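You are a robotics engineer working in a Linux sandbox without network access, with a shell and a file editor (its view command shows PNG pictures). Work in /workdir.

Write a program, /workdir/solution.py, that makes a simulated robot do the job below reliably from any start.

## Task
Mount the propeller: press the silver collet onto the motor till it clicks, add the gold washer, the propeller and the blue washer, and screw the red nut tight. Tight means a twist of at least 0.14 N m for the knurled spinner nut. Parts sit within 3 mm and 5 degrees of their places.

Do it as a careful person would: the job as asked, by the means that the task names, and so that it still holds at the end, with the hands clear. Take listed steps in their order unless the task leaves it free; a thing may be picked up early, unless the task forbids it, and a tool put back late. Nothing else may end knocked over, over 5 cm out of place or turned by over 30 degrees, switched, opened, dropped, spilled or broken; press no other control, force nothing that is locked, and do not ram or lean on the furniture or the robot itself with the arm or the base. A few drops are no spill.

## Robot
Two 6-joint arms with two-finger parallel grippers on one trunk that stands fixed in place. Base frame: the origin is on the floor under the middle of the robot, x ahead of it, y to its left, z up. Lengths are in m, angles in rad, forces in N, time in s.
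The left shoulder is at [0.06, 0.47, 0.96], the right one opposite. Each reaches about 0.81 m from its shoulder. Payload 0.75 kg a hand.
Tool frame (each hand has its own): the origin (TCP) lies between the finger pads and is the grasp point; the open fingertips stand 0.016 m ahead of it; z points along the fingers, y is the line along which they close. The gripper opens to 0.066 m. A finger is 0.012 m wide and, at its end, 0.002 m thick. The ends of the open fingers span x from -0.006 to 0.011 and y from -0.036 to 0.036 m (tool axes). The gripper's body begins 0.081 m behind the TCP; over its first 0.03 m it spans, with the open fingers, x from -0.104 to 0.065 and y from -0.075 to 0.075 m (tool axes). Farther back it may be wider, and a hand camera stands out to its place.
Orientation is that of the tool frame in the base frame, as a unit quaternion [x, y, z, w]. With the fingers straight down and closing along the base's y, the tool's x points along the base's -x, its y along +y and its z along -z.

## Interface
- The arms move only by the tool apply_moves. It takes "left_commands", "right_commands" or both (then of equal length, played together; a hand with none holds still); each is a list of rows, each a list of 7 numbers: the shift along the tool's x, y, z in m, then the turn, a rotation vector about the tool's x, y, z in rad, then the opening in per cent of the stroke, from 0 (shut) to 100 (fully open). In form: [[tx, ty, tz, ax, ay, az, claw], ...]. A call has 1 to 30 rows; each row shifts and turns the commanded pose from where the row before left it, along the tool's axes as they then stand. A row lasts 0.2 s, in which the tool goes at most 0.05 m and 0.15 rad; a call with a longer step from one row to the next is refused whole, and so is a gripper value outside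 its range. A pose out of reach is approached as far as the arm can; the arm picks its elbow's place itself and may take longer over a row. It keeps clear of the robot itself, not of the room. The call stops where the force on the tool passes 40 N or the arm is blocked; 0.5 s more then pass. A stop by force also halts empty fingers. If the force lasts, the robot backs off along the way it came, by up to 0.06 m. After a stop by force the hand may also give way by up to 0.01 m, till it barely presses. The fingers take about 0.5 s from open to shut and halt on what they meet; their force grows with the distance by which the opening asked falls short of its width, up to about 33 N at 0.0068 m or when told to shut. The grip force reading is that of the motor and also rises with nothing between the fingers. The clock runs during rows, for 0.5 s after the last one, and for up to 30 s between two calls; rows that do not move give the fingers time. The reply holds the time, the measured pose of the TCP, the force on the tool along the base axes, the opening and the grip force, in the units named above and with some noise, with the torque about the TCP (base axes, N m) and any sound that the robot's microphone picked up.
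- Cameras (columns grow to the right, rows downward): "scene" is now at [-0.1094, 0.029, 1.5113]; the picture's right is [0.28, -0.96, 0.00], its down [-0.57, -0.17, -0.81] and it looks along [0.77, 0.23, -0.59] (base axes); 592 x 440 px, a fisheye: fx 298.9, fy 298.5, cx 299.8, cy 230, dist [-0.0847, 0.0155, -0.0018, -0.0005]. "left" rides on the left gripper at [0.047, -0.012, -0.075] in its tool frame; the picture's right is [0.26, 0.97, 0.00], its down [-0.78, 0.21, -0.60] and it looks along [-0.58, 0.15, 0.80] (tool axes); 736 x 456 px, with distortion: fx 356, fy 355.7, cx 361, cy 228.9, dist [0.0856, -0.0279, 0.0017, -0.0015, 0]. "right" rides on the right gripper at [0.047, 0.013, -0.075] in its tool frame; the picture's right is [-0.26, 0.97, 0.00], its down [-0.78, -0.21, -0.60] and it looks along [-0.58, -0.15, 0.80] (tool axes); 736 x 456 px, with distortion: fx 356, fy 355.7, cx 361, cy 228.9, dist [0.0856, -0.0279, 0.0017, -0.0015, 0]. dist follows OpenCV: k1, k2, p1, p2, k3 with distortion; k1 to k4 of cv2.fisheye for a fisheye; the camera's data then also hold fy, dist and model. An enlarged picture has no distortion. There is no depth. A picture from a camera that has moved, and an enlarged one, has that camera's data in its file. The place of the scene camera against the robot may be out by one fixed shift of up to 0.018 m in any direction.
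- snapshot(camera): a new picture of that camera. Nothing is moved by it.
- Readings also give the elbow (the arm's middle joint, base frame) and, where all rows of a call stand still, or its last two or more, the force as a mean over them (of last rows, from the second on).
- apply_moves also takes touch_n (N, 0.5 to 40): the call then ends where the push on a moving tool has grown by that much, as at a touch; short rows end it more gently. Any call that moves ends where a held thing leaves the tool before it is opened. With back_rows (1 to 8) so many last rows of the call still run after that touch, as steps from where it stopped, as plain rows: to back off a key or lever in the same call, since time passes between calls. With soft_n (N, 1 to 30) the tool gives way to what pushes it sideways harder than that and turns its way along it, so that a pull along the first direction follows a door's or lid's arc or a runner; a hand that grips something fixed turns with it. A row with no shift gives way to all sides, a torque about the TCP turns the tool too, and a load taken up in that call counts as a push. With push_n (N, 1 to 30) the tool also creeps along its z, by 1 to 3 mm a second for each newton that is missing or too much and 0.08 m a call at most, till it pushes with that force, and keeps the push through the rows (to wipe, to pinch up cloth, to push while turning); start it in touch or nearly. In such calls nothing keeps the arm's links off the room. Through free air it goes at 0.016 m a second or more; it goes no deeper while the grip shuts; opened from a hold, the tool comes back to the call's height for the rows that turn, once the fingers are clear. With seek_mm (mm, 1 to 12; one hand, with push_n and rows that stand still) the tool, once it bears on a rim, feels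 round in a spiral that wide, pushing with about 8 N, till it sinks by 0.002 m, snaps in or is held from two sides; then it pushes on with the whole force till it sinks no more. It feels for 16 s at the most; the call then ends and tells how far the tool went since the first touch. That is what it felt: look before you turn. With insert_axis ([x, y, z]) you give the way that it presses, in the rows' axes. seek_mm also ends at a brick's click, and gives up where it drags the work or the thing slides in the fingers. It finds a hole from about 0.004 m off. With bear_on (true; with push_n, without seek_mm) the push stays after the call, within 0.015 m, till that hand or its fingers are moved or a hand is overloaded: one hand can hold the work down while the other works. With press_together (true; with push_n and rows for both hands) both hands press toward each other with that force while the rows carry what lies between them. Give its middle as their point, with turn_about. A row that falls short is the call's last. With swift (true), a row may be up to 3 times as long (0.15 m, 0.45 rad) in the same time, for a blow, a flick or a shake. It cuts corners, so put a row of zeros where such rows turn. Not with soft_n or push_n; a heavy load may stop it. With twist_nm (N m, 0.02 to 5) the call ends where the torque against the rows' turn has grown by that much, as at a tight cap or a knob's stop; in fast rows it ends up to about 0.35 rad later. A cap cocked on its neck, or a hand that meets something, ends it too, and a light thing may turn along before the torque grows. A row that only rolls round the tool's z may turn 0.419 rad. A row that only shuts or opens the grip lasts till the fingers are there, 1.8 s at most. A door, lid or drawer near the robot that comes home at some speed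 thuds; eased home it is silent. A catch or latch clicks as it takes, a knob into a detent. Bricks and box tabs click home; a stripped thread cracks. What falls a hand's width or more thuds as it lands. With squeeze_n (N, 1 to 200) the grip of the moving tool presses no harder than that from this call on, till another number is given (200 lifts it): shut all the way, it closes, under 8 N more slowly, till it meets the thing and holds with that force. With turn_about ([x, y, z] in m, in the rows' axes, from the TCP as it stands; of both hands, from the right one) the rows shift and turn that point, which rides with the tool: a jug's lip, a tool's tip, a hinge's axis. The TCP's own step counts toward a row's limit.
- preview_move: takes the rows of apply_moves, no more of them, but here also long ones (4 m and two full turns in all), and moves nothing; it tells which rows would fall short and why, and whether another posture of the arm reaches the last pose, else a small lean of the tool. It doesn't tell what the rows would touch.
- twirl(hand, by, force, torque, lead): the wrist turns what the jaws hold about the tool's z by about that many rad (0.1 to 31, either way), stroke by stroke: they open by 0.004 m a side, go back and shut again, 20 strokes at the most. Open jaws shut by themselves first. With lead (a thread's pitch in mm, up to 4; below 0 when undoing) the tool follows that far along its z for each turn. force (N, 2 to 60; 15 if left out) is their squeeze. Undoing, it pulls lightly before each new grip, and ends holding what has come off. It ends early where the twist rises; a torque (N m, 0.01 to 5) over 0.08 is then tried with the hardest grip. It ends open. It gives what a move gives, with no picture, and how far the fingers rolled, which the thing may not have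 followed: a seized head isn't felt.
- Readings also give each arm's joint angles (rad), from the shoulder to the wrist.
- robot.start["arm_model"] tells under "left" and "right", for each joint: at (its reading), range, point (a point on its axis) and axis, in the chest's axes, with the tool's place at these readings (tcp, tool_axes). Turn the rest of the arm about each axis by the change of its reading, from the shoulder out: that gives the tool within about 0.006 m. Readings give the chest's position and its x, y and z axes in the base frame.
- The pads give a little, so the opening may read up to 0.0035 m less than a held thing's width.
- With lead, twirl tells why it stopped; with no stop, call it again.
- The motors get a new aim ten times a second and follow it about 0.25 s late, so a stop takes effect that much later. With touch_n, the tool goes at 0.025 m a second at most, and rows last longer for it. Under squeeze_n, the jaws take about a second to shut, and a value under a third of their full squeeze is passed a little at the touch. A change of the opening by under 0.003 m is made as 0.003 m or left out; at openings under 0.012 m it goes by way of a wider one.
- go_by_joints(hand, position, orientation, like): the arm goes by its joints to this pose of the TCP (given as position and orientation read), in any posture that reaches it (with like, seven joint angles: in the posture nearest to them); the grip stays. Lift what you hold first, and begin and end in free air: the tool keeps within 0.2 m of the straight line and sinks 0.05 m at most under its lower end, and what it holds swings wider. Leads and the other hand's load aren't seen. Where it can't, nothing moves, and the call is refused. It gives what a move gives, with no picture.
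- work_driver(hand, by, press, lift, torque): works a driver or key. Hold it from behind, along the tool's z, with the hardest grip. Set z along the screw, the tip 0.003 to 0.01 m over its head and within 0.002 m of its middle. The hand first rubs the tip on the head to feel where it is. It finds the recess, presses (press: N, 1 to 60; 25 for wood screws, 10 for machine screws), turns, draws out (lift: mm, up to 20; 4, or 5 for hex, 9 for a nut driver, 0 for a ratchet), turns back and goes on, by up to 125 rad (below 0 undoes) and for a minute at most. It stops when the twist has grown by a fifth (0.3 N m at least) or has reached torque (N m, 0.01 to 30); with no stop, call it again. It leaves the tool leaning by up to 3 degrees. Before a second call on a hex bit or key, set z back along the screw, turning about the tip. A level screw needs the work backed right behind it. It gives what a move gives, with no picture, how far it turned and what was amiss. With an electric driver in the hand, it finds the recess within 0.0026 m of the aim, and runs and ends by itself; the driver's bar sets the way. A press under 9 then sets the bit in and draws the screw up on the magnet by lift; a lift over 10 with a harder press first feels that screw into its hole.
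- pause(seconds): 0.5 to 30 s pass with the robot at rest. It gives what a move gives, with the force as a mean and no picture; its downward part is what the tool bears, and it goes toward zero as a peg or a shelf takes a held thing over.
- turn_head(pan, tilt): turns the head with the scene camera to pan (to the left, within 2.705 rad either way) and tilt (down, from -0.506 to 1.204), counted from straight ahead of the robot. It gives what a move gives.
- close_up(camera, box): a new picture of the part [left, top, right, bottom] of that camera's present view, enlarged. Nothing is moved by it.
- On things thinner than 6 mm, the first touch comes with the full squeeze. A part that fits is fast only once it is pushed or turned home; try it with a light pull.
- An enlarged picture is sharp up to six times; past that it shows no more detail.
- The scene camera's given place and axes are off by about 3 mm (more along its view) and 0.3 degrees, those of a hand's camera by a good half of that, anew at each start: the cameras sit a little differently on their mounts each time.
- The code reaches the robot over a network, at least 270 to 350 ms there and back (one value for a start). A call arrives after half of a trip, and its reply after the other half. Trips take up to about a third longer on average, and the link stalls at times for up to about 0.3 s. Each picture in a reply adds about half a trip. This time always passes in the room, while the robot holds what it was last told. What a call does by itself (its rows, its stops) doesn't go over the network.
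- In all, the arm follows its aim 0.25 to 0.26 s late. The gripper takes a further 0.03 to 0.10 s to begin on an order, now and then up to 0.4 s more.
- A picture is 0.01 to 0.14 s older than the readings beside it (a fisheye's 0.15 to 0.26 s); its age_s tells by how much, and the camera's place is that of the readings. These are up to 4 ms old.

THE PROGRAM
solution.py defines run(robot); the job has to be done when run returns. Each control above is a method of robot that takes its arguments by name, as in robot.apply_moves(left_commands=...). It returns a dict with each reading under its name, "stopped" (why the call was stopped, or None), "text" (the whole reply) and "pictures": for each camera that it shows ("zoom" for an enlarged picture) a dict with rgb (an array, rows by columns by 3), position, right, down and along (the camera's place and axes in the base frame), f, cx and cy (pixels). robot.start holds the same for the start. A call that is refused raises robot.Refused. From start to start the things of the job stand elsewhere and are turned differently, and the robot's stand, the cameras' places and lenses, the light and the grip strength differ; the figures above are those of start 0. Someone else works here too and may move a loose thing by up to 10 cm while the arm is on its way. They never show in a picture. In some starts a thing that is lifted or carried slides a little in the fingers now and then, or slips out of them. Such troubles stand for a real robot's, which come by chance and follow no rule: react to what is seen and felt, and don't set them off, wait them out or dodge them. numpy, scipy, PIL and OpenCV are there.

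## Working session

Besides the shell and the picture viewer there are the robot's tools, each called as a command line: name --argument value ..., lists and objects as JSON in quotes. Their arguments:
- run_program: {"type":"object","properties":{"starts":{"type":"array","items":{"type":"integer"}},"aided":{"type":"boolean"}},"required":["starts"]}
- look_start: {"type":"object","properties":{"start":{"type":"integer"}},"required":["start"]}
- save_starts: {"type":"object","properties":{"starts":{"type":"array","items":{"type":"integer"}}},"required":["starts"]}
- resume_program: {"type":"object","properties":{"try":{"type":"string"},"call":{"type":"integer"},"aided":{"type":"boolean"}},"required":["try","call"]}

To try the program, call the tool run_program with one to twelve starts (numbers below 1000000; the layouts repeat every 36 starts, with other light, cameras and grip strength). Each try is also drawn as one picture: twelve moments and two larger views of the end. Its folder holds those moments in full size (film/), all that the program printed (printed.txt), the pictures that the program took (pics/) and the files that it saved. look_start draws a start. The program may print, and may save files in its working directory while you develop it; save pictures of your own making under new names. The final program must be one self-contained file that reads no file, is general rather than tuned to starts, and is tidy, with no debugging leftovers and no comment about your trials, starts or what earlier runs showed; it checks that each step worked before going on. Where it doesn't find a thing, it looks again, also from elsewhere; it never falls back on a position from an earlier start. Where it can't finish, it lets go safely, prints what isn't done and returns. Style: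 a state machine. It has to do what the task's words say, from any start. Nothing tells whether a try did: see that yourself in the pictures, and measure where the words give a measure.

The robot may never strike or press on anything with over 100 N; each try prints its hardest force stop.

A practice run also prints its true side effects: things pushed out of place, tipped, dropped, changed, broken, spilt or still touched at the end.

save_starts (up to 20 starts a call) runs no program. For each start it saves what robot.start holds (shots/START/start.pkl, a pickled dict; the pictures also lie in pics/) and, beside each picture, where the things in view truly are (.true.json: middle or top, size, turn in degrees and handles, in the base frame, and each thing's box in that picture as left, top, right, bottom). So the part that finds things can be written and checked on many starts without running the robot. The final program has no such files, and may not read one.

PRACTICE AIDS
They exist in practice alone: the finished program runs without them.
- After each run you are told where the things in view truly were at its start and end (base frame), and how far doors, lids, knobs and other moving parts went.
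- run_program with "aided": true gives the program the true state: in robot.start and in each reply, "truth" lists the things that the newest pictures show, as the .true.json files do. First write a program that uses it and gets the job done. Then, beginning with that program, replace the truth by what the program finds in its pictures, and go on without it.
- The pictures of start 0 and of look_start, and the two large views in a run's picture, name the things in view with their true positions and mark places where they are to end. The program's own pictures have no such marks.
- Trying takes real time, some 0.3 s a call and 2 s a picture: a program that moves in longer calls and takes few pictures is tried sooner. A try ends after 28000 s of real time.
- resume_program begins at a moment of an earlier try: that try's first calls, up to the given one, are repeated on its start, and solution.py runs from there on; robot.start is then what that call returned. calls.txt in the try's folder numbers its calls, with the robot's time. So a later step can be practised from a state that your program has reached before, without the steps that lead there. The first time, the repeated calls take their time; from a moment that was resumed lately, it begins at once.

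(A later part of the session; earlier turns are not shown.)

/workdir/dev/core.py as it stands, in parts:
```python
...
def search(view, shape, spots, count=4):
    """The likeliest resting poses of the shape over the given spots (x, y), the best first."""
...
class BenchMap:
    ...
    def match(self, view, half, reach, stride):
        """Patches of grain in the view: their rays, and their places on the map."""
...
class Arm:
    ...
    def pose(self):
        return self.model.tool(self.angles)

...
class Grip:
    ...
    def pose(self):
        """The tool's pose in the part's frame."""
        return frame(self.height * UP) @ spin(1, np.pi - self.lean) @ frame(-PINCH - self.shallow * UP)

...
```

```bash
cd /workdir; grep -v "learn\|travel" runs/019_start144/out.txt | cut -c1-210 | sed -n '12,200p'
```

```text
   fit[pick] silver collet: 446.0 236.7 5.3 tilt 95.8@91 sup 0.36 cov 0.97 col 0.74 moved [-0.  -0.4 -1.   0.2  0.   0. ] T[454 230 6 t96 y167.0]  f006
   [60] glide x1 left [ 3.9  1.6  3.  -0.2 -0.3  0.2] F [-0.8  0.7  1.3] Tq [-0.09, 0.04, -0.05] w 24.4 
   [62] settle x2 left [ 1.1 -0.4  2.1 -0.2  0.  -0.1] F [-0.8  0.4 -3.1] Tq [0.09, -0.09, 0.07] w 24.4 
   [63] glide x1 left [-1.3 -0.3 -1.4 -0.1  0.7  0. ] F [-4.3  2.5  1.8] Tq [-0.04, 0.04, -0.12] w 24.4 
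   [68] settle x5 left [-1.4 -0.1 -2.   0.6  0.3 -0.8] F [3.6 0.2 9.6] Tq [0.04, -0.03, 0.13] w 23.7 
   [69] grip 0 F [-1.3  2.5 13.2] Tq [0.06, 0.09, -0.04] w 10.7 ff 28.2
   [70] glide x1 left [ 4.1  0.8  4.1 -1.  -0.2  0.9] F [-1.   0.2 -3.2] Tq [0.06, -0.08, 0.11] w 10.7 
== ALIGN silver collet call 70 clock 207 cpu 42 rss 308
   in_fingers silver collet: 498.1 64.5 161.0 tilt 0.9@135 sup 0.28 cov 0.97 col 0.75 moved(tool) [0.1 1.1 1.7 0.4 0.6 0.4] T[505 57 161 t1 y66.0]  f007
== SEAT silver collet call 75 clock 221 cpu 43 rss 308
   [76] glide x1 left [ 1.2  0.1  0.2 -0.  -0.  -0.1] F [ 1.4 -1.   1.3] Tq [0.07, 0.13, -0.17] w 10.7 | held [ -1.2  -0.1 125.8] tilt 0.0
   [76] settle x0 left [ 1.2  0.1 -0.8 -0.  -0.  -0. ] F [ 1.4 -1.   1.3] Tq [0.07, 0.13, -0.17] w 10.7 | held [ -1.2  -0.1 125.8] tilt 0.0
   [77] seek 19s F [ 6.9 -4.4  8.8] Tq [-0.07, 0.05, -0.08] w 10.7 | held [ -1.7  -1.3 102.6] tilt 1.4
== PRESS silver collet call 77 clock 246 cpu 43 rss 308
   [79] glide x2 left [ 1.8  0.5 -1.3  0.1  0.3  0.1] F [-7.1  3.1  0. ] Tq [-0.08, -0.09, 0.1] w 10.7 | held [ -1.7  -0.5 102.9] tilt 0.3
   [80] push -8 F [ 2.  -1.8 12. ] Tq [-0.22, 0.04, -0.02] w 10.7 | held [ -1.5  -0.7 102.1] tilt 0.2
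   [81] push -13 F [ 3.4 -2.2 16.2] Tq [-0.15, 0.04, -0.03] w 10.7 | held [ -1.6  -0.8 101.8] tilt 0.3
   [82] push -17 F [ 1.4 -1.8 17.3] Tq [-0.3, -0.07, 0.04] w 10.7 HEARD snap | held [ -1.4  -0.7 101.2] tilt 0.4
   [83] push 0 F [-2.7  1.  -1.9] Tq [-0.1, -0.13, 0.16] w 10.7 | held [ -1.8  -0.6 101.6] tilt 0.4
== RELEASE silver collet call 83 clock 256 cpu 43 rss 308
   [84] grip 24 F [ 1.6 -0.4  0.1] Tq [-0.04, 0.07, -0.03] w 23.7 ff 0.0
== CHECK silver collet call 85 clock 260 cpu 43 rss 308
   on_axis silver collet: 498.4 62.6 126.5 tilt 0.1@-162 sup 0.25 cov 1.00 col 0.78 off seat [ 0.1 -0.1  0.5] T[505 55 126 t0 y69.0]  f008
The silver collet is mounted.
== SURVEY silver collet call 88 clock 269 cpu 44 rss 308
   fit[take_stock] gold washer: 494.3 183.0 6.7 tilt 0.4@-137 sup 0.28 cov 1.00 col 0.86 moved [ 0.2  0.3  0.   0.4 -0.4  0. ] T[502 175 7 t0 y157.0]  
   fit[take_stock] propeller: 395.2 216.5 5.8 tilt 0.7@5 sup 0.30 cov 0.95 col 0.67 moved [ 0.   0.2 -0.3  0.2  0.5 -0. ] T[403 210 6 t0 y-94.0]  
   fit[take_stock] blue washer: 411.7 -94.7 21.4 tilt 1.9@-12 sup 0.30 cov 1.00 col 0.92 moved [ 0.2  0.  -0.1  1.   0.6 -0. ] T[416 -101 21 t0 y-70.0]  
   fit[take_stock] red nut: 454.9 -175.8 15.2 tilt 89.7@-91 sup 0.23 cov 1.00 col 0.94 moved [ 0.3  0.3  0.1 -0.5  0.  -0.4] T[458 -183 15 t90 y-91.0]  
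== INSPECT silver collet call 96 clock 269 cpu 48 rss 308
== CHOOSE silver collet call 96 clock 269 cpu 48 rss 308
   plan gold washer cost 0.0 left h 8.5 lean -40 sh 0.0 
== PICK gold washer call 96 clock 269 cpu 48 rss 308
   fit[pick] gold washer: 493.7 183.0 5.7 tilt 0.3@4 sup 0.56 cov 1.00 col 1.00 moved [-0.4  0.2 -1.   0.1  0.3 -0. ] T[502 175 7 t0 y157.0]  f009
   [100] glide x1 left [-0.6  1.5 -2.3  0.3  0.3 -0.2] F [ 0.4 -0.1  1. ] Tq [0.04, 0.06, -0.12] w 39.6 
   [101] settle x1 left [ 0.5  0.5 -0.  -0.  -0.1  0.1] F [-0.1 -0.1  1.3] Tq [0.0, -0.06, 0.1] w 39.6 
   [102] glide x1 left [-0.3 -1.7 -1.1 -0.  -0.1  0.3] F [ 0.9 -0.1  2.3] Tq [0.03, 0.07, -0.11] w 39.6 
   [107] settle x5 left [-1.2 -0.7  0.1  0.3  0.2  0.1] F [ 4.2 -0.1  3.9] Tq [-0.03, -0.22, 0.16] w 40.0 
   [108] grip 0 F [ 3.5 -0.9  3.3] Tq [-0.05, -0.14, 0.04] w 26.3 ff 28.2
   [109] glide x1 left [ 4.6  2.9  1.8 -0.4 -0.4  0.7] F [-0.5 -0.2 -3.9] Tq [-0.04, -0.12, 0.11] w 26.3 
== ALIGN gold washer call 109 clock 303 cpu 49 rss 308
   in_fingers gold washer: 497.0 62.4 177.1 tilt 1.2@-93 sup 0.45 cov 1.00 col 1.00 moved(tool) [ 1.7  1.3  0.5  0.1 -0.9  0.1] T[503 54 177 t1 y176.0]  f010
== SEAT gold washer call 113 clock 308 cpu 50 rss 308
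   [114] glide x1 left [ 0.8 -0.1  0.8 -0.2  0.1  0.2] F [ 1.7 -2.   1.3] Tq [0.03, 0.12, -0.06] w 26.3 | held [ -0.9   0.2 157.2] tilt 0.2
   [114] settle x0 left [ 0.9 -0.1 -0.2 -0.2  0.1  0. ] F [ 1.7 -2.   1.3] Tq [0.03, 0.12, -0.06] w 26.3 | held [ -0.9   0.2 157.2] tilt 0.2
   [115] STOP stopped in row 2 (left hand): it sank and bears again, or is held from two sides; the commanded pose is now the measured one
   [115] seek 15s F [-1.4  2.1  1.1] Tq [-0.04, -0.09, 0.07] w 26.3 | held [ -2.   -0.3 107.1] tilt 1.5
== RELEASE gold washer call 115 clock 328 cpu 50 rss 308
   [117] grip 40 F [-1.   1.5 -1.1] Tq [-0.08, -0.07, 0.09] w 40.3 ff 0.0
== CHECK gold washer call 118 clock 333 cpu 50 rss 308
   on_axis gold washer: 498.4 62.7 114.5 tilt 0.6@-151 sup 0.30 cov 1.00 col 0.97 off seat [0.1 0.  0.5] T[505 55 114 t0 y175.0]  f011
The gold washer is mounted.
== SURVEY gold washer call 121 clock 342 cpu 51 rss 308
   fit[take_stock] propeller: 395.2 216.5 5.8 tilt 0.6@8 sup 0.30 cov 0.95 col 0.68 moved [ 0.   0.2 -0.3  0.2  0.4 -0. ] T[403 210 6 t0 y-94.0]  
   fit[take_stock] blue washer: 411.7 -94.7 21.4 tilt 1.9@-11 sup 0.30 cov 1.00 col 0.92 moved [ 0.2  0.  -0.1  1.   0.6 -0. ] T[416 -101 21 t0 y-70.0]  
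   fit[take_stock] red nut: 454.9 -175.9 15.2 tilt 89.8@-91 sup 0.23 cov 1.00 col 0.93 moved [ 0.2  0.3  0.1 -0.4  0.  -0.4] T[458 -183 15 t90 y-91.0]  
== INSPECT gold washer call 129 clock 342 cpu 55 rss 308
== CHOOSE gold washer call 129 clock 342 cpu 55 rss 308
   plan propeller cost 0.0 left h 9.0 lean -35 sh 0.0 
== PICK propeller call 129 clock 342 cpu 55 rss 308
   fit[pick] propeller: 395.3 216.4 5.5 tilt 0.8@-88 sup 0.49 cov 0.99 col 0.70 moved [ 0.2  0.2 -0.6  1.1 -0.2 -0. ] T[403 210 6 t0 y-94.0]  f012
   [134] glide x1 left [ 0.2  0.4  3.   0.1 -0.5 -0. ] F [0.  0.4 2. ] Tq [0.08, 0.12, 0.08] w 34.4 
   [134] settle x0 left [ 0.2  0.4  3.   0.1 -0.5 -0. ] F [0.  0.4 2. ] Tq [0.08, 0.12, 0.08] w 34.4 
   [135] glide x1 left [-0.4  0.2  1.3 -0.2  0.1 -0. ] F [ 2.4 -2.2  2.5] Tq [0.13, 0.1, 0.05] w 34.4 
   [135] settle x0 left [-0.4  0.2  0.3 -0.2  0.1 -0. ] F [ 2.4 -2.2  2.5] Tq [0.13, 0.1, 0.05] w 34.4 
   [136] grip 0 F [ 1.3 -1.3  3. ] Tq [0.04, 0.09, 0.02] w 20.7 ff 27.8
   [137] glide x1 left [ 0.5  0.2  0.7  0.  -0.2 -0.1] F [ 0.7 -0.5 -3. ] Tq [-0.1, -0.1, -0.05] w 20.7 
== ALIGN propeller call 137 clock 369 cpu 56 rss 308
   in_fingers propeller: 496.4 64.3 178.5 tilt 0.2@148 sup 0.42 cov 0.96 col 0.60 moved(tool) [-1.   1.5 -1.8  0.  -0.   0. ] T[503 56 178 t1 y108.0]  f013
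== SEAT propeller call 143 clock 385 cpu 57 rss 308
   [144] glide x1 left [ 1.7  1.5  1.3 -0.2 -0.2  0.1] F [-1.2  0.9  0.8] Tq [0.11, 0.05, -0.06] w 20.7 | held [ -1.8  -1.4 156.6] tilt 0.3
   [145] settle x1 left [ 0.6  0.5  1.3 -0.2 -0.2  0. ] F [-2.2  2.1 -0.7] Tq [0.02, -0.02, 0.02] w 20.7 | held [ -0.6  -0.4 155.7] tilt 0.3
   [146] STOP stopped in row 2 (left hand): it sank and bears again, or is held from two sides; the commanded pose is now the measured one
   [146] seek 10s F [-2.2  2.1  0. ] Tq [-0.07, -0.08, 0.08] w 20.7 | held [ -2.7  -0.5 120.1] tilt 1.0
== RELEASE propeller call 146 clock 401 cpu 57 rss 308
   [148] grip 34 F [ 0.1 -0.3 -0.2] Tq [0.07, 0.03, -0.01] w 34.0 ff 0.1
== CHECK propeller call 149 clock 406 cpu 57 rss 308
   on_axis propeller: 498.3 62.9 126.3 tilt 0.1@106 sup 0.29 cov 0.94 col 0.74 off seat [-0.   0.3 -0.7] T[505 55 127 t0 y108.0]  f014
The propeller is mounted.
== SURVEY propeller call 152 clock 415 cpu 58 rss 308
   fit[take_stock] blue washer: 411.7 -94.7 21.4 tilt 1.8@-12 sup 0.30 cov 1.00 col 0.92 moved [ 0.2  0.  -0.1  1.   0.5 -0. ] T[416 -101 21 t0 y-70.0]  
   fit[take_stock] red nut: 454.9 -175.8 15.2 tilt 89.7@-91 sup 0.23 cov 1.00 col 0.93 moved [ 0.3  0.3  0.  -0.5  0.  -0.4] T[458 -183 15 t90 y-91.0]  
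== INSPECT propeller call 160 clock 415 cpu 62 rss 308
== CHOOSE propeller call 160 clock 415 cpu 62 rss 308
   plan blue washer cost 0.0 left h 4.0 lean -35 sh 0.0 
== PICK blue washer call 160 clock 415 cpu 62 rss 308
   fit[pick] blue washer: 411.9 -95.0 20.4 tilt 1.7@56 sup 0.62 cov 1.00 col 1.00 moved [ 0.4 -0.3 -1.1 -0.8 -0.3  0. ] T[416 -101 21 t0 y-70.0]  f015
   [166] glide x1 left [ 1.9  1.4  1.8 -0.1 -0.1  0. ] F [ 0.6 -1.1  1.8] Tq [0.12, 0.03, 0.03] w 37.0 
   [168] settle x2 left [ 0.5 -1.   3.7 -0.6 -0.1 -0. ] F [-0.2 -0.3 -2.4] Tq [0.07, 0.03, 0.0] w 37.0 
   [169] glide x1 left [-0.3 -0.2 -0.3 -0.3  0.1 -0.1] F [-0.2 -0.6  1.8] Tq [0.13, 0.11, 0.07] w 37.0 
   [170] settle x1 left [ 0.1  0.2  0.5  0.1 -0.1  0.1] F [ 0.3 -1.2  1.3] Tq [0.16, 0.05, 0.05] w 37.0 
   [171] grip 0 F [-1.6  3.5  2.4] Tq [-0.13, -0.01, 0.01] w 22.9 ff 27.4
   [172] glide x1 left [ 0.5 -1.   4.6 -0.5 -0.3  0.2] F [ 0.2 -0.3 -2.8] Tq [-0.11, -0.08, -0.06] w 22.9 
== ALIGN blue washer call 172 clock 453 cpu 63 rss 308
   in_fingers blue washer: 498.1 63.9 176.0 tilt 3.1@-136 sup 0.47 cov 1.00 col 1.00 moved(tool) [ 0.1  1.4 -1.9  1.8 -2.1  1.2] T[504 56 176 t4 y-120.0]  f016
== SEAT blue washer call 179 clock 476 cpu 65 rss 308
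   [180] glide x1 left [-0.1  0.4  4.2 -0.2 -0.1  0.1] F [ 2.4 -2.   2. ] Tq [0.09, 0.09, -0.09] w 22.9 | held [  0.   -0.4 153.8] tilt 0.3
   [180] settle x0 left [-0.1  0.4  3.2 -0.2 -0.1  0. ] F [ 2.4 -2.   2. ] Tq [0.09, 0.09, -0.09] w 22.9 | held [  0.   -0.4 153.8] tilt 0.3
   [181] STOP stopped in row 2 (left hand): it sank and bears again, or is held from two sides; the commanded pose is now the measured one
   [181] seek 5s F [-3.6  1.5  1.2] Tq [-0.05, -0.06, 0.06] w 22.9 | held [ -1.7  -0.6 131.3] tilt 0.9
== RELEASE blue washer call 181 clock 486 cpu 65 rss 308
   [183] grip 36 F [ 3.4 -1.7 -0.4] Tq [0.01, 0.09, -0.11] w 35.9 ff 0.0
== CHECK blue washer call 184 clock 491 cpu 65 rss 308
   on_axis blue washer: 498.4 62.3 135.4 tilt 0.5@-18 sup 0.30 cov 1.00 col 0.90 off seat [ 0.  -0.3  0.6] T[505 55 135 t0 y-120.0]  f017
The blue washer is mounted.
== SURVEY blue washer call 187 clock 500 cpu 65 rss 308
   fit[take_stock] red nut: 454.9 -175.8 15.2 tilt 89.7@-91 sup 0.23 cov 1.00 col 0.92 moved [ 0.2  0.3  0.1 -0.5  0.  -0.4] T[458 -183 15 t90 y-91.0]  
== INSPECT blue washer call 195 clock 500 cpu 69 rss 308
== CHOOSE blue washer call 195 clock 500 cpu 69 rss 308
   plan red nut cost 0.9 right h 8.5 lean -55 sh 0.0 
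== PICK red nut call 195 clock 500 cpu 69 rss 308
   fit[pick] red nut: 455.0 -176.6 15.3 tilt 90.0@-90 sup 0.49 cov 1.00 col 0.77 moved [ 0.2 -0.5  0.3 -0.2  0.   0. ] T[458 -183 15 t90 y-91.0]  f018
   [199] glide x1 left [-0.4 -0.1  0.1 -0.1  0.2 -0.1] F [1.  0.  1.6] Tq [-0.08, 0.05, 0.13] w 42.2 
   [199] settle x0 left [-0.4 -0.1  0.1 -0.1  0.2 -0.1] F [1.  0.  1.6] Tq [-0.08, 0.05, 0.13] w 42.2 
   [200] glide x1 left [-0.3  0.2 -0.5 -0.1  0.3  0.1] F [1.5 0.  1.8] Tq [-0.02, 0.09, 0.11] w 42.2 
   [201] settle x1 left [-0.5  0.1 -0.1  0.   0.1  0.1] F [0.1 0.5 1.5] Tq [-0.06, 0.11, 0.12] w 42.2 
   [202] grip 0 F [-1.  -0.3  2.9] Tq [-0.08, -0.1, 0.0] w 29.2 ff 27.9
   [203] glide x1 left [ 1.   0.7  2.6  0.4 -0.4 -0.2] F [ 1.2  1.  -2.1] Tq [0.0, 0.12, 0.07] w 29.2 
== ALIGN red nut call 203 clock 527 cpu 70 rss 308
   in_fingers red nut: 498.7 61.5 191.8 tilt 1.2@157 sup 0.34 cov 1.00 col 1.00 moved(tool) [ 0.1 -0.1 -0.2 -0.2 -0.2 -0.3] T[505 54 191 t1 y-92.0]  f019
== SEAT red nut call 209 clock 542 cpu 71 rss 308
   [210] glide x1 left [ 0.9  0.4  3.1  0.1 -0.3  0. ] F [9.1 8.2 1. ] Tq [-0.15, 0.05, 0.11] w 29.2 | held [ -1.   -0.4 154.9] tilt 0.3
   [210] settle x0 left [ 0.9  0.4  2.1  0.1 -0.3  0. ] F [9.1 8.2 1. ] Tq [-0.15, 0.05, 0.11] w 29.2 | held [ -1.   -0.4 154.9] tilt 0.3
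   [211] seek 19s F [-6.4 -8.4  8.2] Tq [0.08, 0.12, 0.12] w 29.2 | held [  0.8   0.2 144.9] tilt 3.4
== ENGAGE red nut call 211 clock 566 cpu 71 rss 308
   [214] push 6 F [ 7.4  4.1 -3.7] Tq [-0.28, 0.14, 0.15] w 29.2 | held [  0.6  -0.5 144.9] tilt 0.6
   [215] push 0 F [-1.1 -0.5 -1.3] Tq [0.14, 0.03, 0.02] w 29.2 | held [  0.4  -0.7 145.1] tilt 0.6
== RELEASE red nut call 215 clock 572 cpu 71 rss 308
   [216] grip 42 F [-0.5 -0.2 -0.5] Tq [0.07, -0.03, -0.08] w 42.2 ff 0.0
== CHECK red nut call 217 clock 576 cpu 71 rss 308
   on_axis red nut: 498.4 62.7 165.6 tilt 0.7@179 sup 0.23 cov 1.00 col 0.91 off seat [0.3 0.  8.2] T[505 55 165 t0 y-96.0]  f020
== REACH red nut call 220 clock 586 cpu 72 rss 308
   [224] settle x1 left [-0.6  1.1 -2.2  0.4  0.3 -0.1] F [ 6.1 -8.2  1.6] Tq [0.03, 0.09, 0.04] w 50.0 
   on_axis red nut: 498.6 62.6 165.5 tilt 0.2@117 sup 0.40 cov 0.97 col 0.87 off seat [ 0.3 -0.1  8.1] T[505 55 165 t0 y-96.0]  f021
   wrench left sweep 125 lean 40
== SCREW red nut call 227 clock 601 cpu 73 rss 308
   [228] grip 0 F [ 1.9 -3.7 -0.1] Tq [0.01, 0.03, -0.07] w 29.2 ff 8.6
   [229] turn 125/125 off [ 0.7 -0.5  2.9] F [-5.3  1.8 -0.3] Tq [-0.07, -0.06, 0.1] w 28.9 T[505 55 165 t0 y149.0]
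   [230] grip 41 F [-7.6  4.2 -2.7] Tq [-0.1, -0.13, 0.13] w 40.7 ff 0.0
   [231] back err [-0.2 -0.9 -0.1 -0.2  0.3  0. ] droop [0.1 0.3 0. ] F [-0.2  0.2 -0.4] Tq [-0.01, 0.06, 0.03] w 40.7 T[505 55 165 t0 y149.0]
   [232] grip 0 F [-4.1  7.3  0.3] Tq [-0.09, -0.18, -0.12] w 29.2 ff 8.0
   [233] turn 125/125 off [ 0.4 -1.2 -1.8] F [-5.8  1.9  0.6] Tq [-0.11, -0.06, 0.14] w 29.2 T[505 55 164 t0 y26.0]
   [234] grip 41 F [-3.1  1.6 -1.2] Tq [-0.01, -0.06, 0.03] w 41.1 ff 0.1
   [235] back err [-0.4  0.1 -0.9 -0.1  0.1 -0.3] droop [0.2 0.2 0.5] F [-5.2  7.8 -3.2] Tq [-0.11, -0.02, -0.07] w 41.1 T[505 55 164 t0 y25.0]
   [236] grip 0 F [ 4.1 -5.8  7.4] Tq [0.13, 0.14, 0.12] w 29.6 ff 8.2
   [237] turn 125/125 off [ 0.9  0.6 -1. ] F [-7.5  3.1 -0.7] Tq [-0.19, -0.05, 0.14] w 28.9 T[505 55 164 t0 y-90.0]
   [238] grip 41 F [-7.1  3.3 -3.3] Tq [-0.08, -0.07, 0.05] w 40.7 ff 0.0
   [239] back err [-0.6 -0.1 -0.2 -0.3  0.1 -0.1] droop [0.4 0.3 0.6] F [-5.7  8.3 -3.1] Tq [-0.11, -0.03, -0.08] w 40.7 T[505 55 164 t0 y-90.0]
   [240] grip 0 F [-3.9  7.5 -1.1] Tq [-0.03, -0.08, -0.07] w 28.9 ff 8.8
   [241] turn 125/125 off [ 0.5 -0.5 -2.2] F [-6.7  1.8 -0.5] Tq [-0.15, -0.13, 0.13] w 28.9 T[505 55 163 t0 y150.0]
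   [242] grip 41 F [-8.9  4.8 -2.8] Tq [-0.04, -0.09, 0.13] w 40.7 ff 0.0
   [243] back err [-0.5  0.4 -0.7 -0.1  0.3  0.1] droop [0.5 0.1 0.9] F [-4.2  8.7 -2.5] Tq [-0.11, -0.05, -0.09] w 40.7 T[505 55 163 t0 y150.0]
   [244] grip 0 F [-5.2  7.8  0.3] Tq [-0.16, 0.02, -0.1] w 29.2 ff 8.1
   [245] turn 125/125 off [ 0.4 -0.8 -0.3] F [-6.8  2.5  0.3] Tq [-0.12, -0.05, 0.14] w 29.6 T[505 55 163 t0 y25.0]
   [246] grip 41 F [-7.7  4.6 -2.8] Tq [-0.15, -0.08, 0.09] w 41.4 ff 0.0
   [247] back err [-0.  -0.3 -0.8  0.1  0.1 -0.2] droop [0.5 0.2 1.3] F [-5.6  9.4 -2.6] Tq [-0.1, 0.02, -0.1] w 41.4 T[505 55 163 t0 y25.0]
   [248] grip 0 F [-1.2  1.6  2.7] Tq [-0.07, -0.03, -0.05] w 29.6 ff 8.2
   [249] turn 125/125 off [ 0.8 -0.6 -0.9] F [-4.1  1.4 -0.3] Tq [0.0, 0.04, 0.0] w 28.9 T[505 55 163 t0 y-93.0]
   [250] grip 41 F [ 2.2 -0.6  2.1] Tq [0.02, 0.02, 0.01] w 40.7 ff 0.0
   [251] back err [-0.1 -1.4  0.2  0.   0.3  0. ] droop [0.6 0.6 1.3] F [-5.1  8.7 -3.1] Tq [-0.12, -0.03, -0.09] w 40.7 T[505 55 162 t0 y-92.0]
   on_axis red nut: 498.5 62.7 163.0 tilt 0.3@113 sup 0.40 cov 0.98 col 0.92 off seat [ 0.2 -0.1  5.6] T[505 55 162 t0 y-92.0]  f022
== SCREW red nut call 254 clock 684 cpu 74 rss 308
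   [255] grip 0 F [ 2.1 -2.2  0.4] Tq [0.02, 0.07, 0.04] w 29.2 ff 8.3
   [256] turn 125/125 off [ 0.8 -0.1 -1.9] F [-7.8  3.3  0.1] Tq [-0.11, -0.07, 0.13] w 28.9 T[505 55 162 t0 y149.0]
   [257] grip 41 F [-8.3  5.3 -3. ] Tq [-0.06, -0.02, 0.04] w 40.7 ff 0.0
   [258] back err [ 0.   0.  -0.9 -0.   0.1 -0.1] droop [0.5 0.6 1.7] F [-5.2  8.7 -3.6] Tq [-0.16, 0.0, -0.1] w 40.7 T[505 55 162 t0 y149.0]
   [259] grip 0 F [-2.6  5.   0.2] Tq [-0.1, -0.04, -0.06] w 29.2 ff 8.4
   [260] turn 125/125 off [ 0.4 -1.7 -0.8] F [-6.6  1.9 -1. ] Tq [-0.09, -0.09, 0.08] w 29.2 T[505 55 162 t0 y26.0]
   [261] grip 41 F [ 3.9 -1.8  2.4] Tq [0.11, 0.07, -0.07] w 41.1 ff 0.2
   [262] back err [-0.4  1.  -0.7  0.3  0.3 -0. ] droop [0.7 0.3 2. ] F [-4.7  8.3 -2.1] Tq [-0.12, -0.03, -0.09] w 41.1 T[505 55 162 t0 y24.0]
   [263] grip 0 F [ 0.9 -2.7  4.6] Tq [0.0, 0.0, -0.02] w 29.6 ff 7.9
   [264] turn 125/125 off [ 1.6 -0.2 -0.9] F [-0.8  0.   3.3] Tq [-0.06, -0.06, 0.05] w 28.9 T[505 55 161 t0 y-93.0]
   [265] grip 41 F [-9.3  5.3 -3.4] Tq [-0.11, -0.07, 0.1] w 40.7 ff 0.0
   [266] back err [ 0.2  0.4 -0.2  0.   0.2 -0.2] droop [0.6 0.2 2.1] F [-5.4  9.  -3.2] Tq [-0.1, 0.0, -0.08] w 40.7 T[505 55 161 t0 y-93.0]
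   [267] grip 0 F [ 2.8 -2.7  5. ] Tq [0.11, 0.07, 0.04] w 29.2 ff 8.5
   [268] turn 125/125 off [ 0.6 -0.6 -0.4] F [-6.6  2.6 -0.5] Tq [-0.1, -0.07, 0.11] w 28.9 T[505 55 161 t0 y149.0]
   [269] grip 41 F [-9.5  4.8 -1.5] Tq [-0.11, -0.04, 0.1] w 40.7 ff 0.0
   [270] back err [ 0.6  0.3 -0.7  0.1  0.2 -0.1] droop [0.4 0.1 2.5] F [-5.   8.5 -3. ] Tq [-0.11, -0.03, -0.12] w 40.7 T[505 55 161 t0 y149.0]
   [271] grip 0 F [-4.   6.9  0.3] Tq [-0.08, -0.14, -0.1] w 29.2 ff 8.5
   [272] turn 125/125 off [ 0.5 -2.  -0.8] F [-6.4  1.5  0.2] Tq [-0.12, -0.08, 0.13] w 29.2 T[505 55 160 t0 y26.0]
   [273] grip 41 F [-4.7  2.8 -1.1] Tq [-0.08, -0.02, 0.06] w 41.1 ff 0.0
   [274] back err [-0.1 -0.3 -0.5  0.3  0.2 -0.1] droop [0.4 0.2 2.7] F [-4.8  9.1 -1.8] Tq [-0.08, 0.0, -0.1] w 41.1 T[505 55 160 t0 y25.0]
   [275] grip 0 F [-2.4  3.6 -0.1] Tq [-0.06, -0.07, -0.07] w 29.6 ff 8.6
   [276] turn 125/125 off [ 1.1  0.  -0.7] F [-5.9  2.4  0.2] Tq [-0.03, -0.03, 0.12] w 28.9 T[505 55 160 t0 y-90.0]
   [277] grip 41 F [-7.8  3.7 -2. ] Tq [-0.09, -0.1, 0.09] w 40.7 ff 0.0
   [278] back err [-0.1 -0.6 -0.6 -0.2  0.1 -0.2] droop [0.5 0.4 3. ] F [-5.4  8.9 -1.8] Tq [-0.14, -0.02, -0.09] w 40.7 T[505 55 160 t0 y-90.0]
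   on_axis red nut: 498.5 62.6 160.2 tilt 0.2@-1 sup 0.40 cov 0.99 col 0.96 off seat [ 0.  -0.1  2.8] T[505 55 160 t0 y-90.0]  f023
== SCREW red nut call 281 clock 765 cpu 75 rss 308
   [282] grip 0 F [ 3.2 -6.9  6.3] Tq [0.13, 0.15, 0.08] w 29.2 ff 8.4
```

```bash
cd /workdir; cat > dev/show.py <<'E'
import sys,re,glob
s=sys.argv[1]; f=sorted(glob.glob(f'/workdir/runs/*_start{s}/out.txt'))[-1]
L=open(f).read().split('\n')
a=sys.argv[2]; b=sys.argv[3] if len(sys.argv)>3 else '99999'; drop=sys.argv[4] if len(sys.argv)>4 else 'learn|take_stock|travel'
on=False
for l in L:
    m=re.match(r'== (\w+) .*call (\d+)',l)
    if m:
        if not on and (m[1]==a or a.isdigit() and int(m[2])>=int(a)): on=True
        elif on and (m[1]==b or b.isdigit() and int(m[2])>int(b)): print(l[:60]); break
    if on and not re.search(drop,l):
        l=re.sub(r' cpu.*','',l); l=re.sub(r'; the commanded pose.*','',l); l=re.sub(r'\s+',' ',l).replace('[ ','[').replace(' ]',']').replace('stopped in ','')
        print(l[:190])
E
for s in 144 154 151; do echo "--- $s"; python3 dev/show.py $s TIGHTEN 9999 'learn|take_stock|travel|grip '; done
```

```text
--- 144
== TIGHTEN red nut call 304 clock 834
 [307] turn 124/125 off [1. -0.4 -1.1] F [-5.7 2.4 -0.7] Tq [-0.15, -0.11, 0.37] w 28.5 T[505 55 158 t0 y-90.0]
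REFUSED apply_moves row 2 steps farther than a row can; nothing moved
TIGHTEN was interrupted: row 2 steps farther than a row can; nothing moved
== RECOVER red nut call 309 clock 851
== CHECK red nut call 311 clock 855
 on_axis red nut: 498.4 62.6 158.2 tilt 0.9@179 sup 0.23 cov 1.00 col 0.97 off seat [0.4 -0. 0.8] T[505 55 158 t0 y-89.0] f025
== REACH red nut call 314 clock 864
 [318] settle x1 left [0.8 -1.2 -1. 0.1 0.6 0.3] F [6.8 -10.6 2.3] Tq [0.08, 0.01, 0.1] w 50.3 
 on_axis red nut: 498.4 62.6 157.9 tilt 0.2@149 sup 0.40 cov 1.00 col 0.99 off seat [0.1 -0.1 0.5] T[505 55 158 t0 y-89.0] f026
 wrench left sweep 125 lean 40
== SCREW red nut call 321 clock 879
== TIGHTEN red nut call 321 clock 879
 [323] STOP row 4 (left hand): the torque grew by the amount asked
 [323] turn 7/125 off [-0.1 -0.8 1.5] F [-3.5 6.2 0.6] Tq [-0.16, -0.05, -0.16] w 28.5 T[505 55 158 t0 y-92.0]
 [326] back err [-1.1 -0.3 -0.1 -0.1 0.1 -0.1] droop [0.3 0.1 0.] F [-4.9 7.6 -2.7] Tq [-0.11, -0.02, -0.1] w 41.4 T[505 55 157 t0 y-93.0]
 [328] STOP row 5 (left hand): the torque grew by the amount asked
 [328] turn 7/125 off [-0.8 -0.9 -0.1] F [-3.4 5. -2.2] Tq [-0.09, -0.02, 0.01] w 28.1 T[505 55 158 t0 y-93.0]
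 [331] back err [-1. -0.3 -0.1 -0.2 0.2 -0.2] droop [0.6 0.2 0.1] F [-5. 9.9 -2.8] Tq [-0.1, -0.03, -0.08] w 41.4 T[505 55 157 t0 y-93.0]
== CHECK red nut call 333 clock 899
 on_axis red nut: 498.4 62.6 158.1 tilt 0.9@178 sup 0.23 cov 1.00 col 0.99 off seat [0.4 -0.1 0.7] T[505 55 157 t0 y-93.0] f027
The red nut is mounted.
END clock 909.1

--- 154
== TIGHTEN red nut call 296 clock 853
 [298] STOP row 12 (left hand): the torque grew by the amount asked
 [298] turn 28/320 off [-0.6 1.2 0.] F [-1.7 1. 0.1] Tq [-0.08, 0.02, -0.15] w 28.6 T[455 255 157 t0 y124.0]
 [301] back err [1.8 1.1 1.2 -0.1 -0.3 -0.2] droop [1.3 -0.2 -1.1] F [3.4 -1.8 -0.4] Tq [0.02, -0.04, 0.01] w 41.4 T[455 255 157 t0 y124.0]
 [304] STOP row 4 (left hand): the torque grew by the amount asked
 [304] turn 105/320 off [-13. -8.8 -0.1] F [-3. 1.2 5.8] Tq [-0.02, -0.04, -0.06] w 23.2 T[455 255 157 t0 y124.0]
 [307] back err [1.8 0.1 -2.3 0.1 -0.1 -0.2] droop [0.8 -0.2 0.] F [4.7 -2.4 -0.2] Tq [0.01, 0.09, -0.01] w 41.0 T[455 255 157 t0 y124.0]
== CHECK red nut call 309 clock 892
 on_axis red nut: 452.0 260.2 158.1 tilt 1.5@-143 sup 0.25 cov 1.00 col 0.98 off seat [0.5 0.4 1.1] T[455 255 157 t0 y124.0] f028
The red nut is mounted.
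END clock 900.5

--- 151
== TIGHTEN red nut call 347 clock 946
 [350] STOP row 21 (left hand): the torque grew by the amount asked
 [350] turn 162/320 off [2.7 -0.6 0.1] F [4.2 -1.9 4.] Tq [0.08, 0.14, -0.09] w 28.7 T[455 155 157 t0 y34.0]
 [353] back err [-0.5 2.6 -1.9 0.3 -0.1 0.1] droop [-0.4 0.5 -0.5] F [6.5 -5.4 1.7] Tq [0.04, 0.11, -0.04] w 40.6 T[455 155 157 t0 y34.0]
 [355] STOP row 23 (left hand): the held thing left the tool
 [355] turn 72/320 off [16. 18.2 -0.2] F [3.8 -2.5 2.8] Tq [0.07, 0.06, 0.0] w 0.0 T[455 155 157 t0 y35.0]
 [358] back err [-1.7 1.4 0.8 0. -0.2 -0.1] droop [0.1 0.1 -0.9] F [2. -0.7 -0.1] Tq [0.06, 0.05, -0.02] w 41.3 T[455 155 157 t0 y35.0]
 [361] STOP row 10 (left hand): the force on the tool passed its limit at 44 N (the readings are from after the stop)
 [361] turn 124/320 off [25.2 -1.7 2.3] F [2.5 -2.9 0.4] Tq [-0.03, -0.04, 0.03] w 0.0 T[455 155 158 t0 y37.0]
REFUSED apply_moves row 2 steps farther than a row can; nothing moved
TIGHTEN was interrupted: row 2 steps farther than a row can; nothing moved
== RECOVER red nut call 364 clock 1005
== CHECK red nut call 366 clock 1009
 on_axis red nut: 454.6 157.1 158.0 tilt 1.3@-150 sup 0.26 cov 1.00 col 0.95 off seat [0.5 0.2 1.] T[455 155 158 t0 y37.0] f034
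== REACH red nut call 368 clock 1016
 [372] settle x1 left [-1.1 0.3 -0.1 0.1 0.1 -0.1] F [-0.6 1.3 1.1] Tq [0.05, 0.1, 0.0] w 49.7 
 on_axis red nut: 455.0 157.5 158.4 tilt 0.5@154 sup 0.40 cov 1.00 col 0.89 off seat [0.8 0.3 1.4] T[455 155 158 t0 y37.0] f035
 wrench left sweep 320 lean 0
== SCREW red nut call 375 clock 1030
== TIGHTEN red nut call 375 clock 1030
 [377] STOP row 30 (left hand): the held thing left the tool
 [377] turn 95/320 off [17.8 18.5 -0.] F [4.5 -3.6 4.] Tq [0.03, 0.08, 0.01] w 0.0 T[455 155 158 t0 y106.0]
 [380] back err [0.2 0.7 -0.4 0. -0.3 -0.2] droop [-0.1 -0.2 0.2] F [2.5 -1.6 -0.5] Tq [-0.12, -0.05, -0.01] w 41.3 T[455 155 158 t0 y99.0]
 [383] STOP row 4 (left hand): the torque grew by the amount asked
 [383] turn 103/320 off [1.3 0.2 -0.9] F [5.5 -3.3 6.9] Tq [0.09, 0.11, -0.17] w 28.3 T[455 155 157 t0 y34.0]
 [386] back err [-0.5 0.2 0.2 0.1 -0.1 -0.2] droop [0.1 -0.3 0.1] F [5.1 -4.3 2.2] Tq [0.04, 0.12, -0.02] w 41.3 T[455 155 157 t0 y34.0]
 [389] STOP row 18 (left hand): the force on the tool passed its limit at 49 N (the readings are from after the stop)
 [389] turn 153/320 off [21.5 -11.6 2.] F [6.9 -3.5 -3.2] Tq [-0.07, -0.14, -0.03] w 0.0 T[455 155 158 t0 y37.0]
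REFUSED apply_moves row 2 steps farther than a row can; nothing moved
TIGHTEN was interrupted: row 2 steps farther than a row can; nothing moved
== RECOVER red nut call 392 clock 1088
== CHECK red nut call 394 clock 1093
 on_axis red nut: 454.5 157.1 158.1 tilt 1.4@-148 sup 0.27 cov 1.00 col 0.89 off seat [0.5 0.2 1.1] T[455 155 158 t0 y37.0] f036
== REACH red nut call 397 clock 1101
 [401] settle x1 left [-0.3 -0.6 2. -0.1 -0. 0.1] F [-4.4 4.2 -1.4] Tq [0.04, 0.02, 0.04] w 50.4 
 on_axis red nut: 455.1 157.5 158.4 tilt 0.6@157 sup 0.41 cov 1.00 col 0.94 off seat [0.9 0.3 1.4] T[455 155 158 t0 y37.0] f037
 wrench left sweep 320 lean 0
== SCREW red nut call 404 clock 1114
== TIGHTEN red nut call 404 clock 1114
 [406] STOP row 6 (left hand): the torque grew by the amount asked
 [406] turn 12/320 off [1.6 2. -2.1] F [3.2 -3.3 4.6] Tq [0.09, 0.09, 0.0] w 28.3 T[455 155 157 t0 y34.0]
 [409] back err [0.6 -0.1 0.2 -0. -0. -0.3] droop [-0.2 0. -0.1] F [5.2 -5.3 1.8] Tq [0.03, 0.08, 0.0] w 41.3 T[455 155 157 t0 y34.0]
 [411] STOP row 6 (left hand): the torque grew by the amount asked
 [411] turn 13/320 off [1.9 1.9 0.3] F [3.8 -4. 7.1] Tq [0.11, 0.16, 0.0] w 28.3 T[455 155 157 t0 y34.0]
 [414] back err [-0.3 0. -0.9 0.2 0.1 -0.3] droop [-0.1 0. 0.4] F [4. -4.9 0.6] Tq [-0.02, 0.09, -0.05] w 41.3 T[455 155 157 t0 y34.0]
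== CHECK red nut call 416 clock 1138
 on_axis red nut: 454.6 157.1 158.0 tilt 1.3@-153 sup 0.27 cov 1.00 col 0.92 off seat [0.5 0.2 1.] T[455 155 157 t0 y34.0] f038
The red nut is mounted.
END clock 1145.4
```

```bash
cd /workdir; python3 dev/show.py 144 281 300 'learn|take_stock|travel|grip |back '; python3 dev/show.py 154 270 290 'learn|take_stock|travel|grip |back ';  for s in 147 152; do echo "--- $s"; python3 dev/show.py $s REACH 9999 'learn|take_stock|travel|grip |back '; done
```

```text
== SCREW red nut call 281 clock 765
 [283] turn 125/125 off [0.8 -1.4 -0.3] F [-7. 2.7 -0.3] Tq [-0.12, -0.06, 0.13] w 28.9 T[505 55 160 t0 y149.0]
 [287] turn 125/125 off [0.4 -1.4 -1.3] F [-6.3 2.3 -0.1] Tq [-0.11, -0.1, 0.16] w 29.2 T[505 55 159 t0 y26.0]
 [291] turn 125/125 off [0.5 -0.9 -0.2] F [-6.6 1.1 0.3] Tq [-0.13, -0.15, 0.12] w 28.9 T[505 55 159 t0 y-91.0]
 [295] turn 125/125 off [0.5 -0.6 -0.9] F [-7.3 2.8 -0.8] Tq [-0.11, -0.12, 0.1] w 28.9 T[505 55 158 t0 y149.0]
 [299] turn 125/125 off [0.5 -2.1 -0.8] F [-7.3 2.2 -0.6] Tq [-0.13, -0.07, 0.14] w 29.2 T[505 55 158 t0 y26.0]
 on_axis red nut: 498.5 62.6 158.3 tilt 0.2@84 sup 0.40 cov 1.00 col 0.91 off seat [0.2 -0.1 0.9] T[505 55 158 t0 y26.0] f024
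== TIGHTEN red nut call 304 clock 834 cpu 77 rss 308
== SCREW red nut call 272 clock 770
 [275] turn 320/320 off [-2.3 -0.6 0.2] F [3.9 -2. 1.7] Tq [0.09, 0.13, 0.05] w 28.7 T[455 255 159 t0 y-21.0]
 [281] turn 320/320 off [-1.4 -0.5 -0.1] F [0.2 0. -1.1] Tq [-0.04, -0.14, 0.02] w 29.4 T[455 255 158 t0 y20.0]
 on_axis red nut: 451.8 260.1 159.1 tilt 0.8@135 sup 0.38 cov 0.99 col 0.93 off seat [0.1 -0.2 2.] T[455 255 158 t0 y20.0] f026
== SCREW red nut call 287 clock 824
 [290] turn 320/320 off [-0.3 -0.8 -0.] F [3.7 -2.9 -0.4] Tq [0.01, -0.05, 0.14] w 29.4 T[455 255 158 t0 y136.0]
 on_axis red nut: 452.0 260.1 158.2 tilt 0.7@128 sup 0.38 cov 1.00 col 0.96 off seat [0.3 -0.2 1.2] T[455 255 158 t0 y136.0] f027
== TIGHTEN red nut call 296 clock 853 cpu 100 rss 295
--- 147
== REACH red nut call 266 clock 694
 [269] settle x0 left [1. -0.1 -0.6 0.3 0. -0.1] F [-1. 0.8 1.6] Tq [0.03, 0.04, 0.01] w 50.2 
 on_axis red nut: 448.5 155.1 165.7 tilt 0.5@120 sup 0.39 cov 1.00 col 0.85 off seat [0.1 -0.1 8.5] T[455 155 165 t0 y135.0] f024
 wrench left sweep 320 lean 0
== SCREW red nut call 272 clock 706
 [275] turn 320/320 off [0.2 0.9 -1.5] F [4.3 -4.1 0.9] Tq [0.07, 0.09, 0.02] w 28.6 T[455 154 167 t0 y175.0]
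 [281] turn 319/320 off [1.3 1.1 -0.5] F [3.9 -3.1 0.4] Tq [0.08, -0.02, 0.06] w 29.4 T[455 155 164 t0 y-143.0]
 on_axis red nut: 448.8 155.2 164.6 tilt 0.4@149 sup 0.38 cov 0.99 col 0.99 off seat [0.5 0.1 7.3] T[455 155 164 t0 y-143.0] f025
== SCREW red nut call 287 clock 760
 [290] turn 319/320 off [0.1 1.3 -1.4] F [6.3 -5.7 2.6] Tq [0.14, 0.16, 0.05] w 28.6 T[455 155 163 t0 y-94.0]
 [296] turn 320/320 off [0.3 1.1 -0.4] F [6.4 -4.2 -1.] Tq [0.08, 0.06, 0.07] w 29.4 T[455 155 162 t0 y-52.0]
 on_axis red nut: 449.0 155.4 162.3 tilt 0.6@106 sup 0.37 cov 0.99 col 0.84 off seat [0.6 0.1 5.1] T[455 155 162 t0 y-52.0] f026
== SCREW red nut call 302 clock 814
 [305] turn 320/320 off [-0.3 1.7 0.5] F [1. -0.3 0.1] Tq [-0.05, -0.12, 0.07] w 28.6 T[455 155 161 t0 y-4.0]
 [311] turn 320/320 off [0.8 1.2 0.2] F [4.1 -4.2 0.5] Tq [0.05, 0.01, 0.03] w 29.4 T[455 155 160 t0 y37.0]
 on_axis red nut: 449.0 155.3 160.4 tilt 0.4@150 sup 0.39 cov 1.00 col 0.96 off seat [0.7 0.2 3.1] T[455 155 160 t0 y37.0] f027
== SCREW red nut call 317 clock 868
 [320] turn 320/320 off [0.9 1.1 -0.1] F [5.6 -4. -0.1] Tq [0.05, 0.04, 0.02] w 28.6 T[455 155 158 t0 y86.0]
 [326] turn 320/320 off [-3.6 2.7 0.1] F [-2.3 1.4 -0.5] Tq [0.11, 0.13, 0.09] w 28.8 T[455 155 158 t0 y178.0]
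 on_axis red nut: 448.9 155.3 158.2 tilt 0.5@92 sup 0.37 cov 1.00 col 0.99 off seat [0.4 0. 0.9] T[455 155 158 t0 y178.0] f028
== TIGHTEN red nut call 332 clock 922
 [335] STOP row 22 (left hand): the torque grew by the amount asked
 [335] turn 164/320 off [-2. 4.6 1.] F [0.1 1.2 1.4] Tq [-0.07, -0.09, -0.21] w 29.0 T[455 155 157 t0 y173.0]
 [341] STOP row 9 (left hand): the held thing left the tool
 [341] turn 124/320 off [21.8 18.5 0.4] F [1.6 -1.6 0.6] Tq [0.03, 0.05, -0.02] w 0.0 T[455 155 158 t0 y-97.0]
 [347] STOP row 10 (left hand): the torque grew by the amount asked
 [347] turn 123/320 off [23.8 0.1 -0.6] F [6.6 -4.5 -0.3] Tq [0.02, -0.01, 0.05] w 9.0 T[455 155 157 t0 y173.0]
 [353] STOP row 8 (left hand): the held thing left the tool
 [353] turn 120/320 off [21.7 18.1 0.6] F [0.5 -0.6 -0.6] Tq [0.06, 0.01, 0.03] w 0.0 T[455 155 158 t0 y-104.0]
 on_axis red nut: 448.7 155.3 158.4 tilt 0.6@112 sup 0.38 cov 0.99 col 0.82 off seat [0.3 0.1 1.2] T[455 155 158 t0 y-145.0] f029
== SCREW red nut call 359 clock 1014
== TIGHTEN red nut call 359 clock 1014
 [361] STOP row 30 (left hand): the held thing left the tool
 [361] turn 94/320 off [19. 17.2 0.2] F [4.4 -2.4 1.4] Tq [0.07, 0.05, -0.01] w 0.0 T[455 155 158 t0 y175.0]
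 [366] STOP row 11 (left hand): the torque grew by the amount asked
 [366] turn 27/320 off [1.3 4.8 -0.3] F [3.7 -1.4 4.8] Tq [0.02, 0.06, -0.05] w 28.2 T[455 155 157 t0 y173.0]
 [371] STOP row 11 (left hand): the torque grew by the amount asked
 [371] turn 27/320 off [1.7 4.3 -0.5] F [2.9 -4.1 6.8] Tq [0.02, 0.13, 0.05] w 28.2 T[455 155 157 t0 y173.0]
== CHECK red nut call 376 clock 1062
 on_axis red nut: 448.6 155.0 157.9 tilt 0.9@-146 sup 0.29 cov 1.00 col 0.88 off seat [0.3 0.1 0.7] T[455 155 157 t0 y173.0] f030
The red nut is mounted.
END clock 1069.4

--- 152
== REACH red nut call 403 clock 1059
 [406] settle x0 left [0.8 -0. -0.6 0.2 0.1 0.2] F [1.1 -1.6 2.] Tq [0.15, 0.03, 0.04] w 49.9 
 on_axis red nut: 357.8 4.2 166.0 tilt 0.3@41 sup 0.37 cov 1.00 col 0.87 off seat [-0.2 0.1 9.2] T[355 5 165 t0 y173.0] f041
 wrench left sweep 145 lean 20
== SCREW red nut call 409 clock 1073
 [411] turn 144/145 off [2.6 2. -2.9] F [-5.3 6.3 0.5] Tq [-0.08, -0.2, 0.08] w 29.2 T[355 5 164 t0 y30.0]
 [415] turn 145/145 off [2.2 1.7 -1.6] F [-3.6 4.1 -0.3] Tq [-0.02, -0.08, 0.08] w 28.7 T[355 5 164 t0 y-114.0]
 [419] turn 144/145 off [2.9 2.3 0.4] F [-6.3 7.3 0.5] Tq [-0.13, -0.2, 0.09] w 29.4 T[355 5 163 t0 y102.0]
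 [423] turn 145/145 off [2.6 1.9 0.3] F [-6.4 7.5 -0.3] Tq [-0.14, -0.2, 0.06] w 29.6 T[355 5 163 t0 y-42.0]
 [427] turn 144/145 off [1.9 1.1 0.1] F [-5.9 6.7 -0.7] Tq [-0.06, -0.17, 0.07] w 29.4 T[355 5 162 t0 y174.0]
 on_axis red nut: 357.7 4.1 163.4 tilt 0.2@80 sup 0.36 cov 1.00 col 0.89 off seat [-0.2 -0.1 6.5] T[355 5 162 t0 y175.0] f042
== SCREW red nut call 432 clock 1150
 [434] turn 145/145 off [1.8 1.5 0.6] F [-5.4 6.1 -0.4] Tq [-0.13, -0.1, 0.07] w 28.7 T[355 5 162 t0 y36.0]
 [438] turn 145/145 off [1.8 1. 0.] F [-6.9 6.8 0.5] Tq [-0.1, -0.16, 0.08] w 29.0 T[355 5 161 t0 y-111.0]
 [442] turn 145/145 off [1.5 1.2 -0.5] F [-6.8 7.3 -0.2] Tq [-0.12, -0.22, 0.09] w 29.4 T[355 5 161 t0 y104.0]
 [446] turn 145/145 off [1.4 1. 0.2] F [-6.6 7.3 -0.4] Tq [-0.15, -0.22, 0.1] w 29.8 T[355 5 160 t0 y-40.0]
 [450] turn 145/145 off [2.3 1.7 -0.4] F [-5.9 7.2 0.5] Tq [-0.1, -0.19, 0.09] w 29.4 T[355 5 160 t0 y176.0]
 on_axis red nut: 357.7 4.4 161.1 tilt 0.4@94 sup 0.37 cov 1.00 col 0.95 off seat [-0.2 0.1 4.3] T[355 5 160 t0 y176.0] f043
== SCREW red nut call 455 clock 1227
 [457] turn 145/145 off [1.7 1. -0.5] F [-6. 7.8 0.5] Tq [-0.15, -0.19, 0.06] w 28.7 T[355 5 159 t0 y34.0]
 [461] turn 144/145 off [2.2 1.4 -0.2] F [-5.2 6.5 0.2] Tq [-0.12, -0.18, 0.07] w 28.8 T[355 5 159 t0 y-111.0]
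 [465] turn 145/145 off [2.4 1.8 -0.] F [-6. 8.6 0.6] Tq [-0.16, -0.17, 0.07] w 29.4 T[355 5 158 t0 y104.0]
 [469] turn 145/145 off [2.3 1.7 0.1] F [-6.9 9. 0.6] Tq [-0.15, -0.23, 0.07] w 29.8 T[355 5 158 t0 y-40.0]
 [473] turn 144/145 off [2.7 2.2 -0.8] F [-6.8 8.6 -0.1] Tq [-0.11, -0.1, 0.19] w 29.5 T[355 5 158 t0 y-133.0]
 on_axis red nut: 357.9 4.3 158.7 tilt 0.1@77 sup 0.37 cov 1.00 col 0.94 off seat [-0.1 0.2 1.8] T[355 5 158 t0 y-133.0] f044
== SCREW red nut call 478 clock 1304
 [480] turn 144/145 off [0.8 0.5 -1.1] F [-6.1 5.7 0.1] Tq [-0.06, -0.13, 0.18] w 29.3 T[355 5 158 t0 y-134.0]
 [484] turn 144/145 off [1.2 0.8 -0.5] F [-6.3 6.2 0.] Tq [-0.09, -0.13, 0.22] w 29.2 T[355 5 158 t0 y-134.0]
 on_axis red nut: 357.8 4.2 158.7 tilt 0.5@104 sup 0.37 cov 1.00 col 1.00 off seat [-0.1 -0.1 1.8] T[355 5 158 t0 y-134.0] f045
== TIGHTEN red nut call 489 clock 1336
 [492] turn 143/145 off [1.2 0.5 -0.9] F [-6.5 7.3 -1.1] Tq [0.0, -0.19, 0.38] w 28.6 T[355 5 158 t0 y-138.0]
 [497] turn 143/145 off [0.6 0. -0.5] F [-8. 8. -0.3] Tq [-0.14, -0.14, 0.42] w 28.6 T[355 5 158 t0 y-138.0]
 [502] turn 143/145 off [0.4 -0.3 -0.4] F [-5.9 7. 0.] Tq [-0.11, -0.15, 0.4] w 28.6 T[355 5 158 t0 y-138.0]
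 [507] turn 143/145 off [0.1 -1. -0.5] F [-4.5 4.6 -0.6] Tq [-0.11, 0.0, 0.39] w 28.6 T[355 5 158 t0 y-138.0]
 [511] STOP row 16 (left hand): the torque grew by the amount asked
 [511] turn 43/145 off [-7.3 5. -0.3] F [-3.2 4.5 0.5] Tq [0.0, -0.06, -0.1] w 27.8 T[355 5 158 t0 y-138.0]
 [517] turn 143/145 off [1.1 0.3 -0.9] F [-8.3 6.8 -0.2] Tq [-0.19, -0.16, 0.47] w 28.6 T[355 5 158 t0 y-138.0]
 on_axis red nut: 357.6 4.2 158.8 tilt 0.1@29 sup 0.37 cov 1.00 col 0.87 off seat [-0.4 0. 2.] T[355 5 157 t0 y-138.0] f046
== SCREW red nut call 522 clock 1464
 [524] turn 144/145 off [-0.4 -0.6 -0.6] F [-5.1 5.3 0.] Tq [-0.08, -0.13, 0.22] w 29.0 T[355 5 157 t0 y-138.0]
 [528] turn 144/145 off [-0.3 -0.9 0.1] F [-5.2 6. -0.4] Tq [-0.07, -0.15, 0.18] w 29.0 T[355 5 157 t0 y-138.0]
 [532] turn 144/145 off [1. 0.5 -0.3] F [-5.2 5.5 0.5] Tq [-0.05, -0.1, 0.2] w 29.2 T[355 5 158 t0 y-138.0]
 on_axis red nut: 357.6 4.2 158.9 tilt 0.0@-20 sup 0.38 cov 1.00 col 0.87 off seat [-0.4 0.1 2.] T[355 5 157 t0 y-138.0] f047
== TIGHTEN red nut call 537 clock 1510
 [540] STOP row 6 (left hand): the torque grew by the amount asked
 [540] turn 112/145 off [1.2 1.3 -1.9] F [3.1 -1.6 6.1] Tq [0.17, 0.15, -0.13] w 28.3 T[355 5 157 t0 y-138.0]
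 [546] STOP row 7 (left hand): the torque grew by the amount asked
 [546] turn 113/145 off [1.1 0.2 -1.7] F [3. -2.8 5.9] Tq [0.12, 0.05, -0.17] w 28.6 T[355 5 157 t0 y-138.0]
== CHECK red nut call 551 clock 1559
 on_axis red nut: 357.9 4.2 158.3 tilt 0.7@163 sup 0.32 cov 1.00 col 0.96 off seat [0.2 0. 1.4] T[355 5 157 t0 y-138.0] f048
The red nut is mounted.
END clock 1568.5
```

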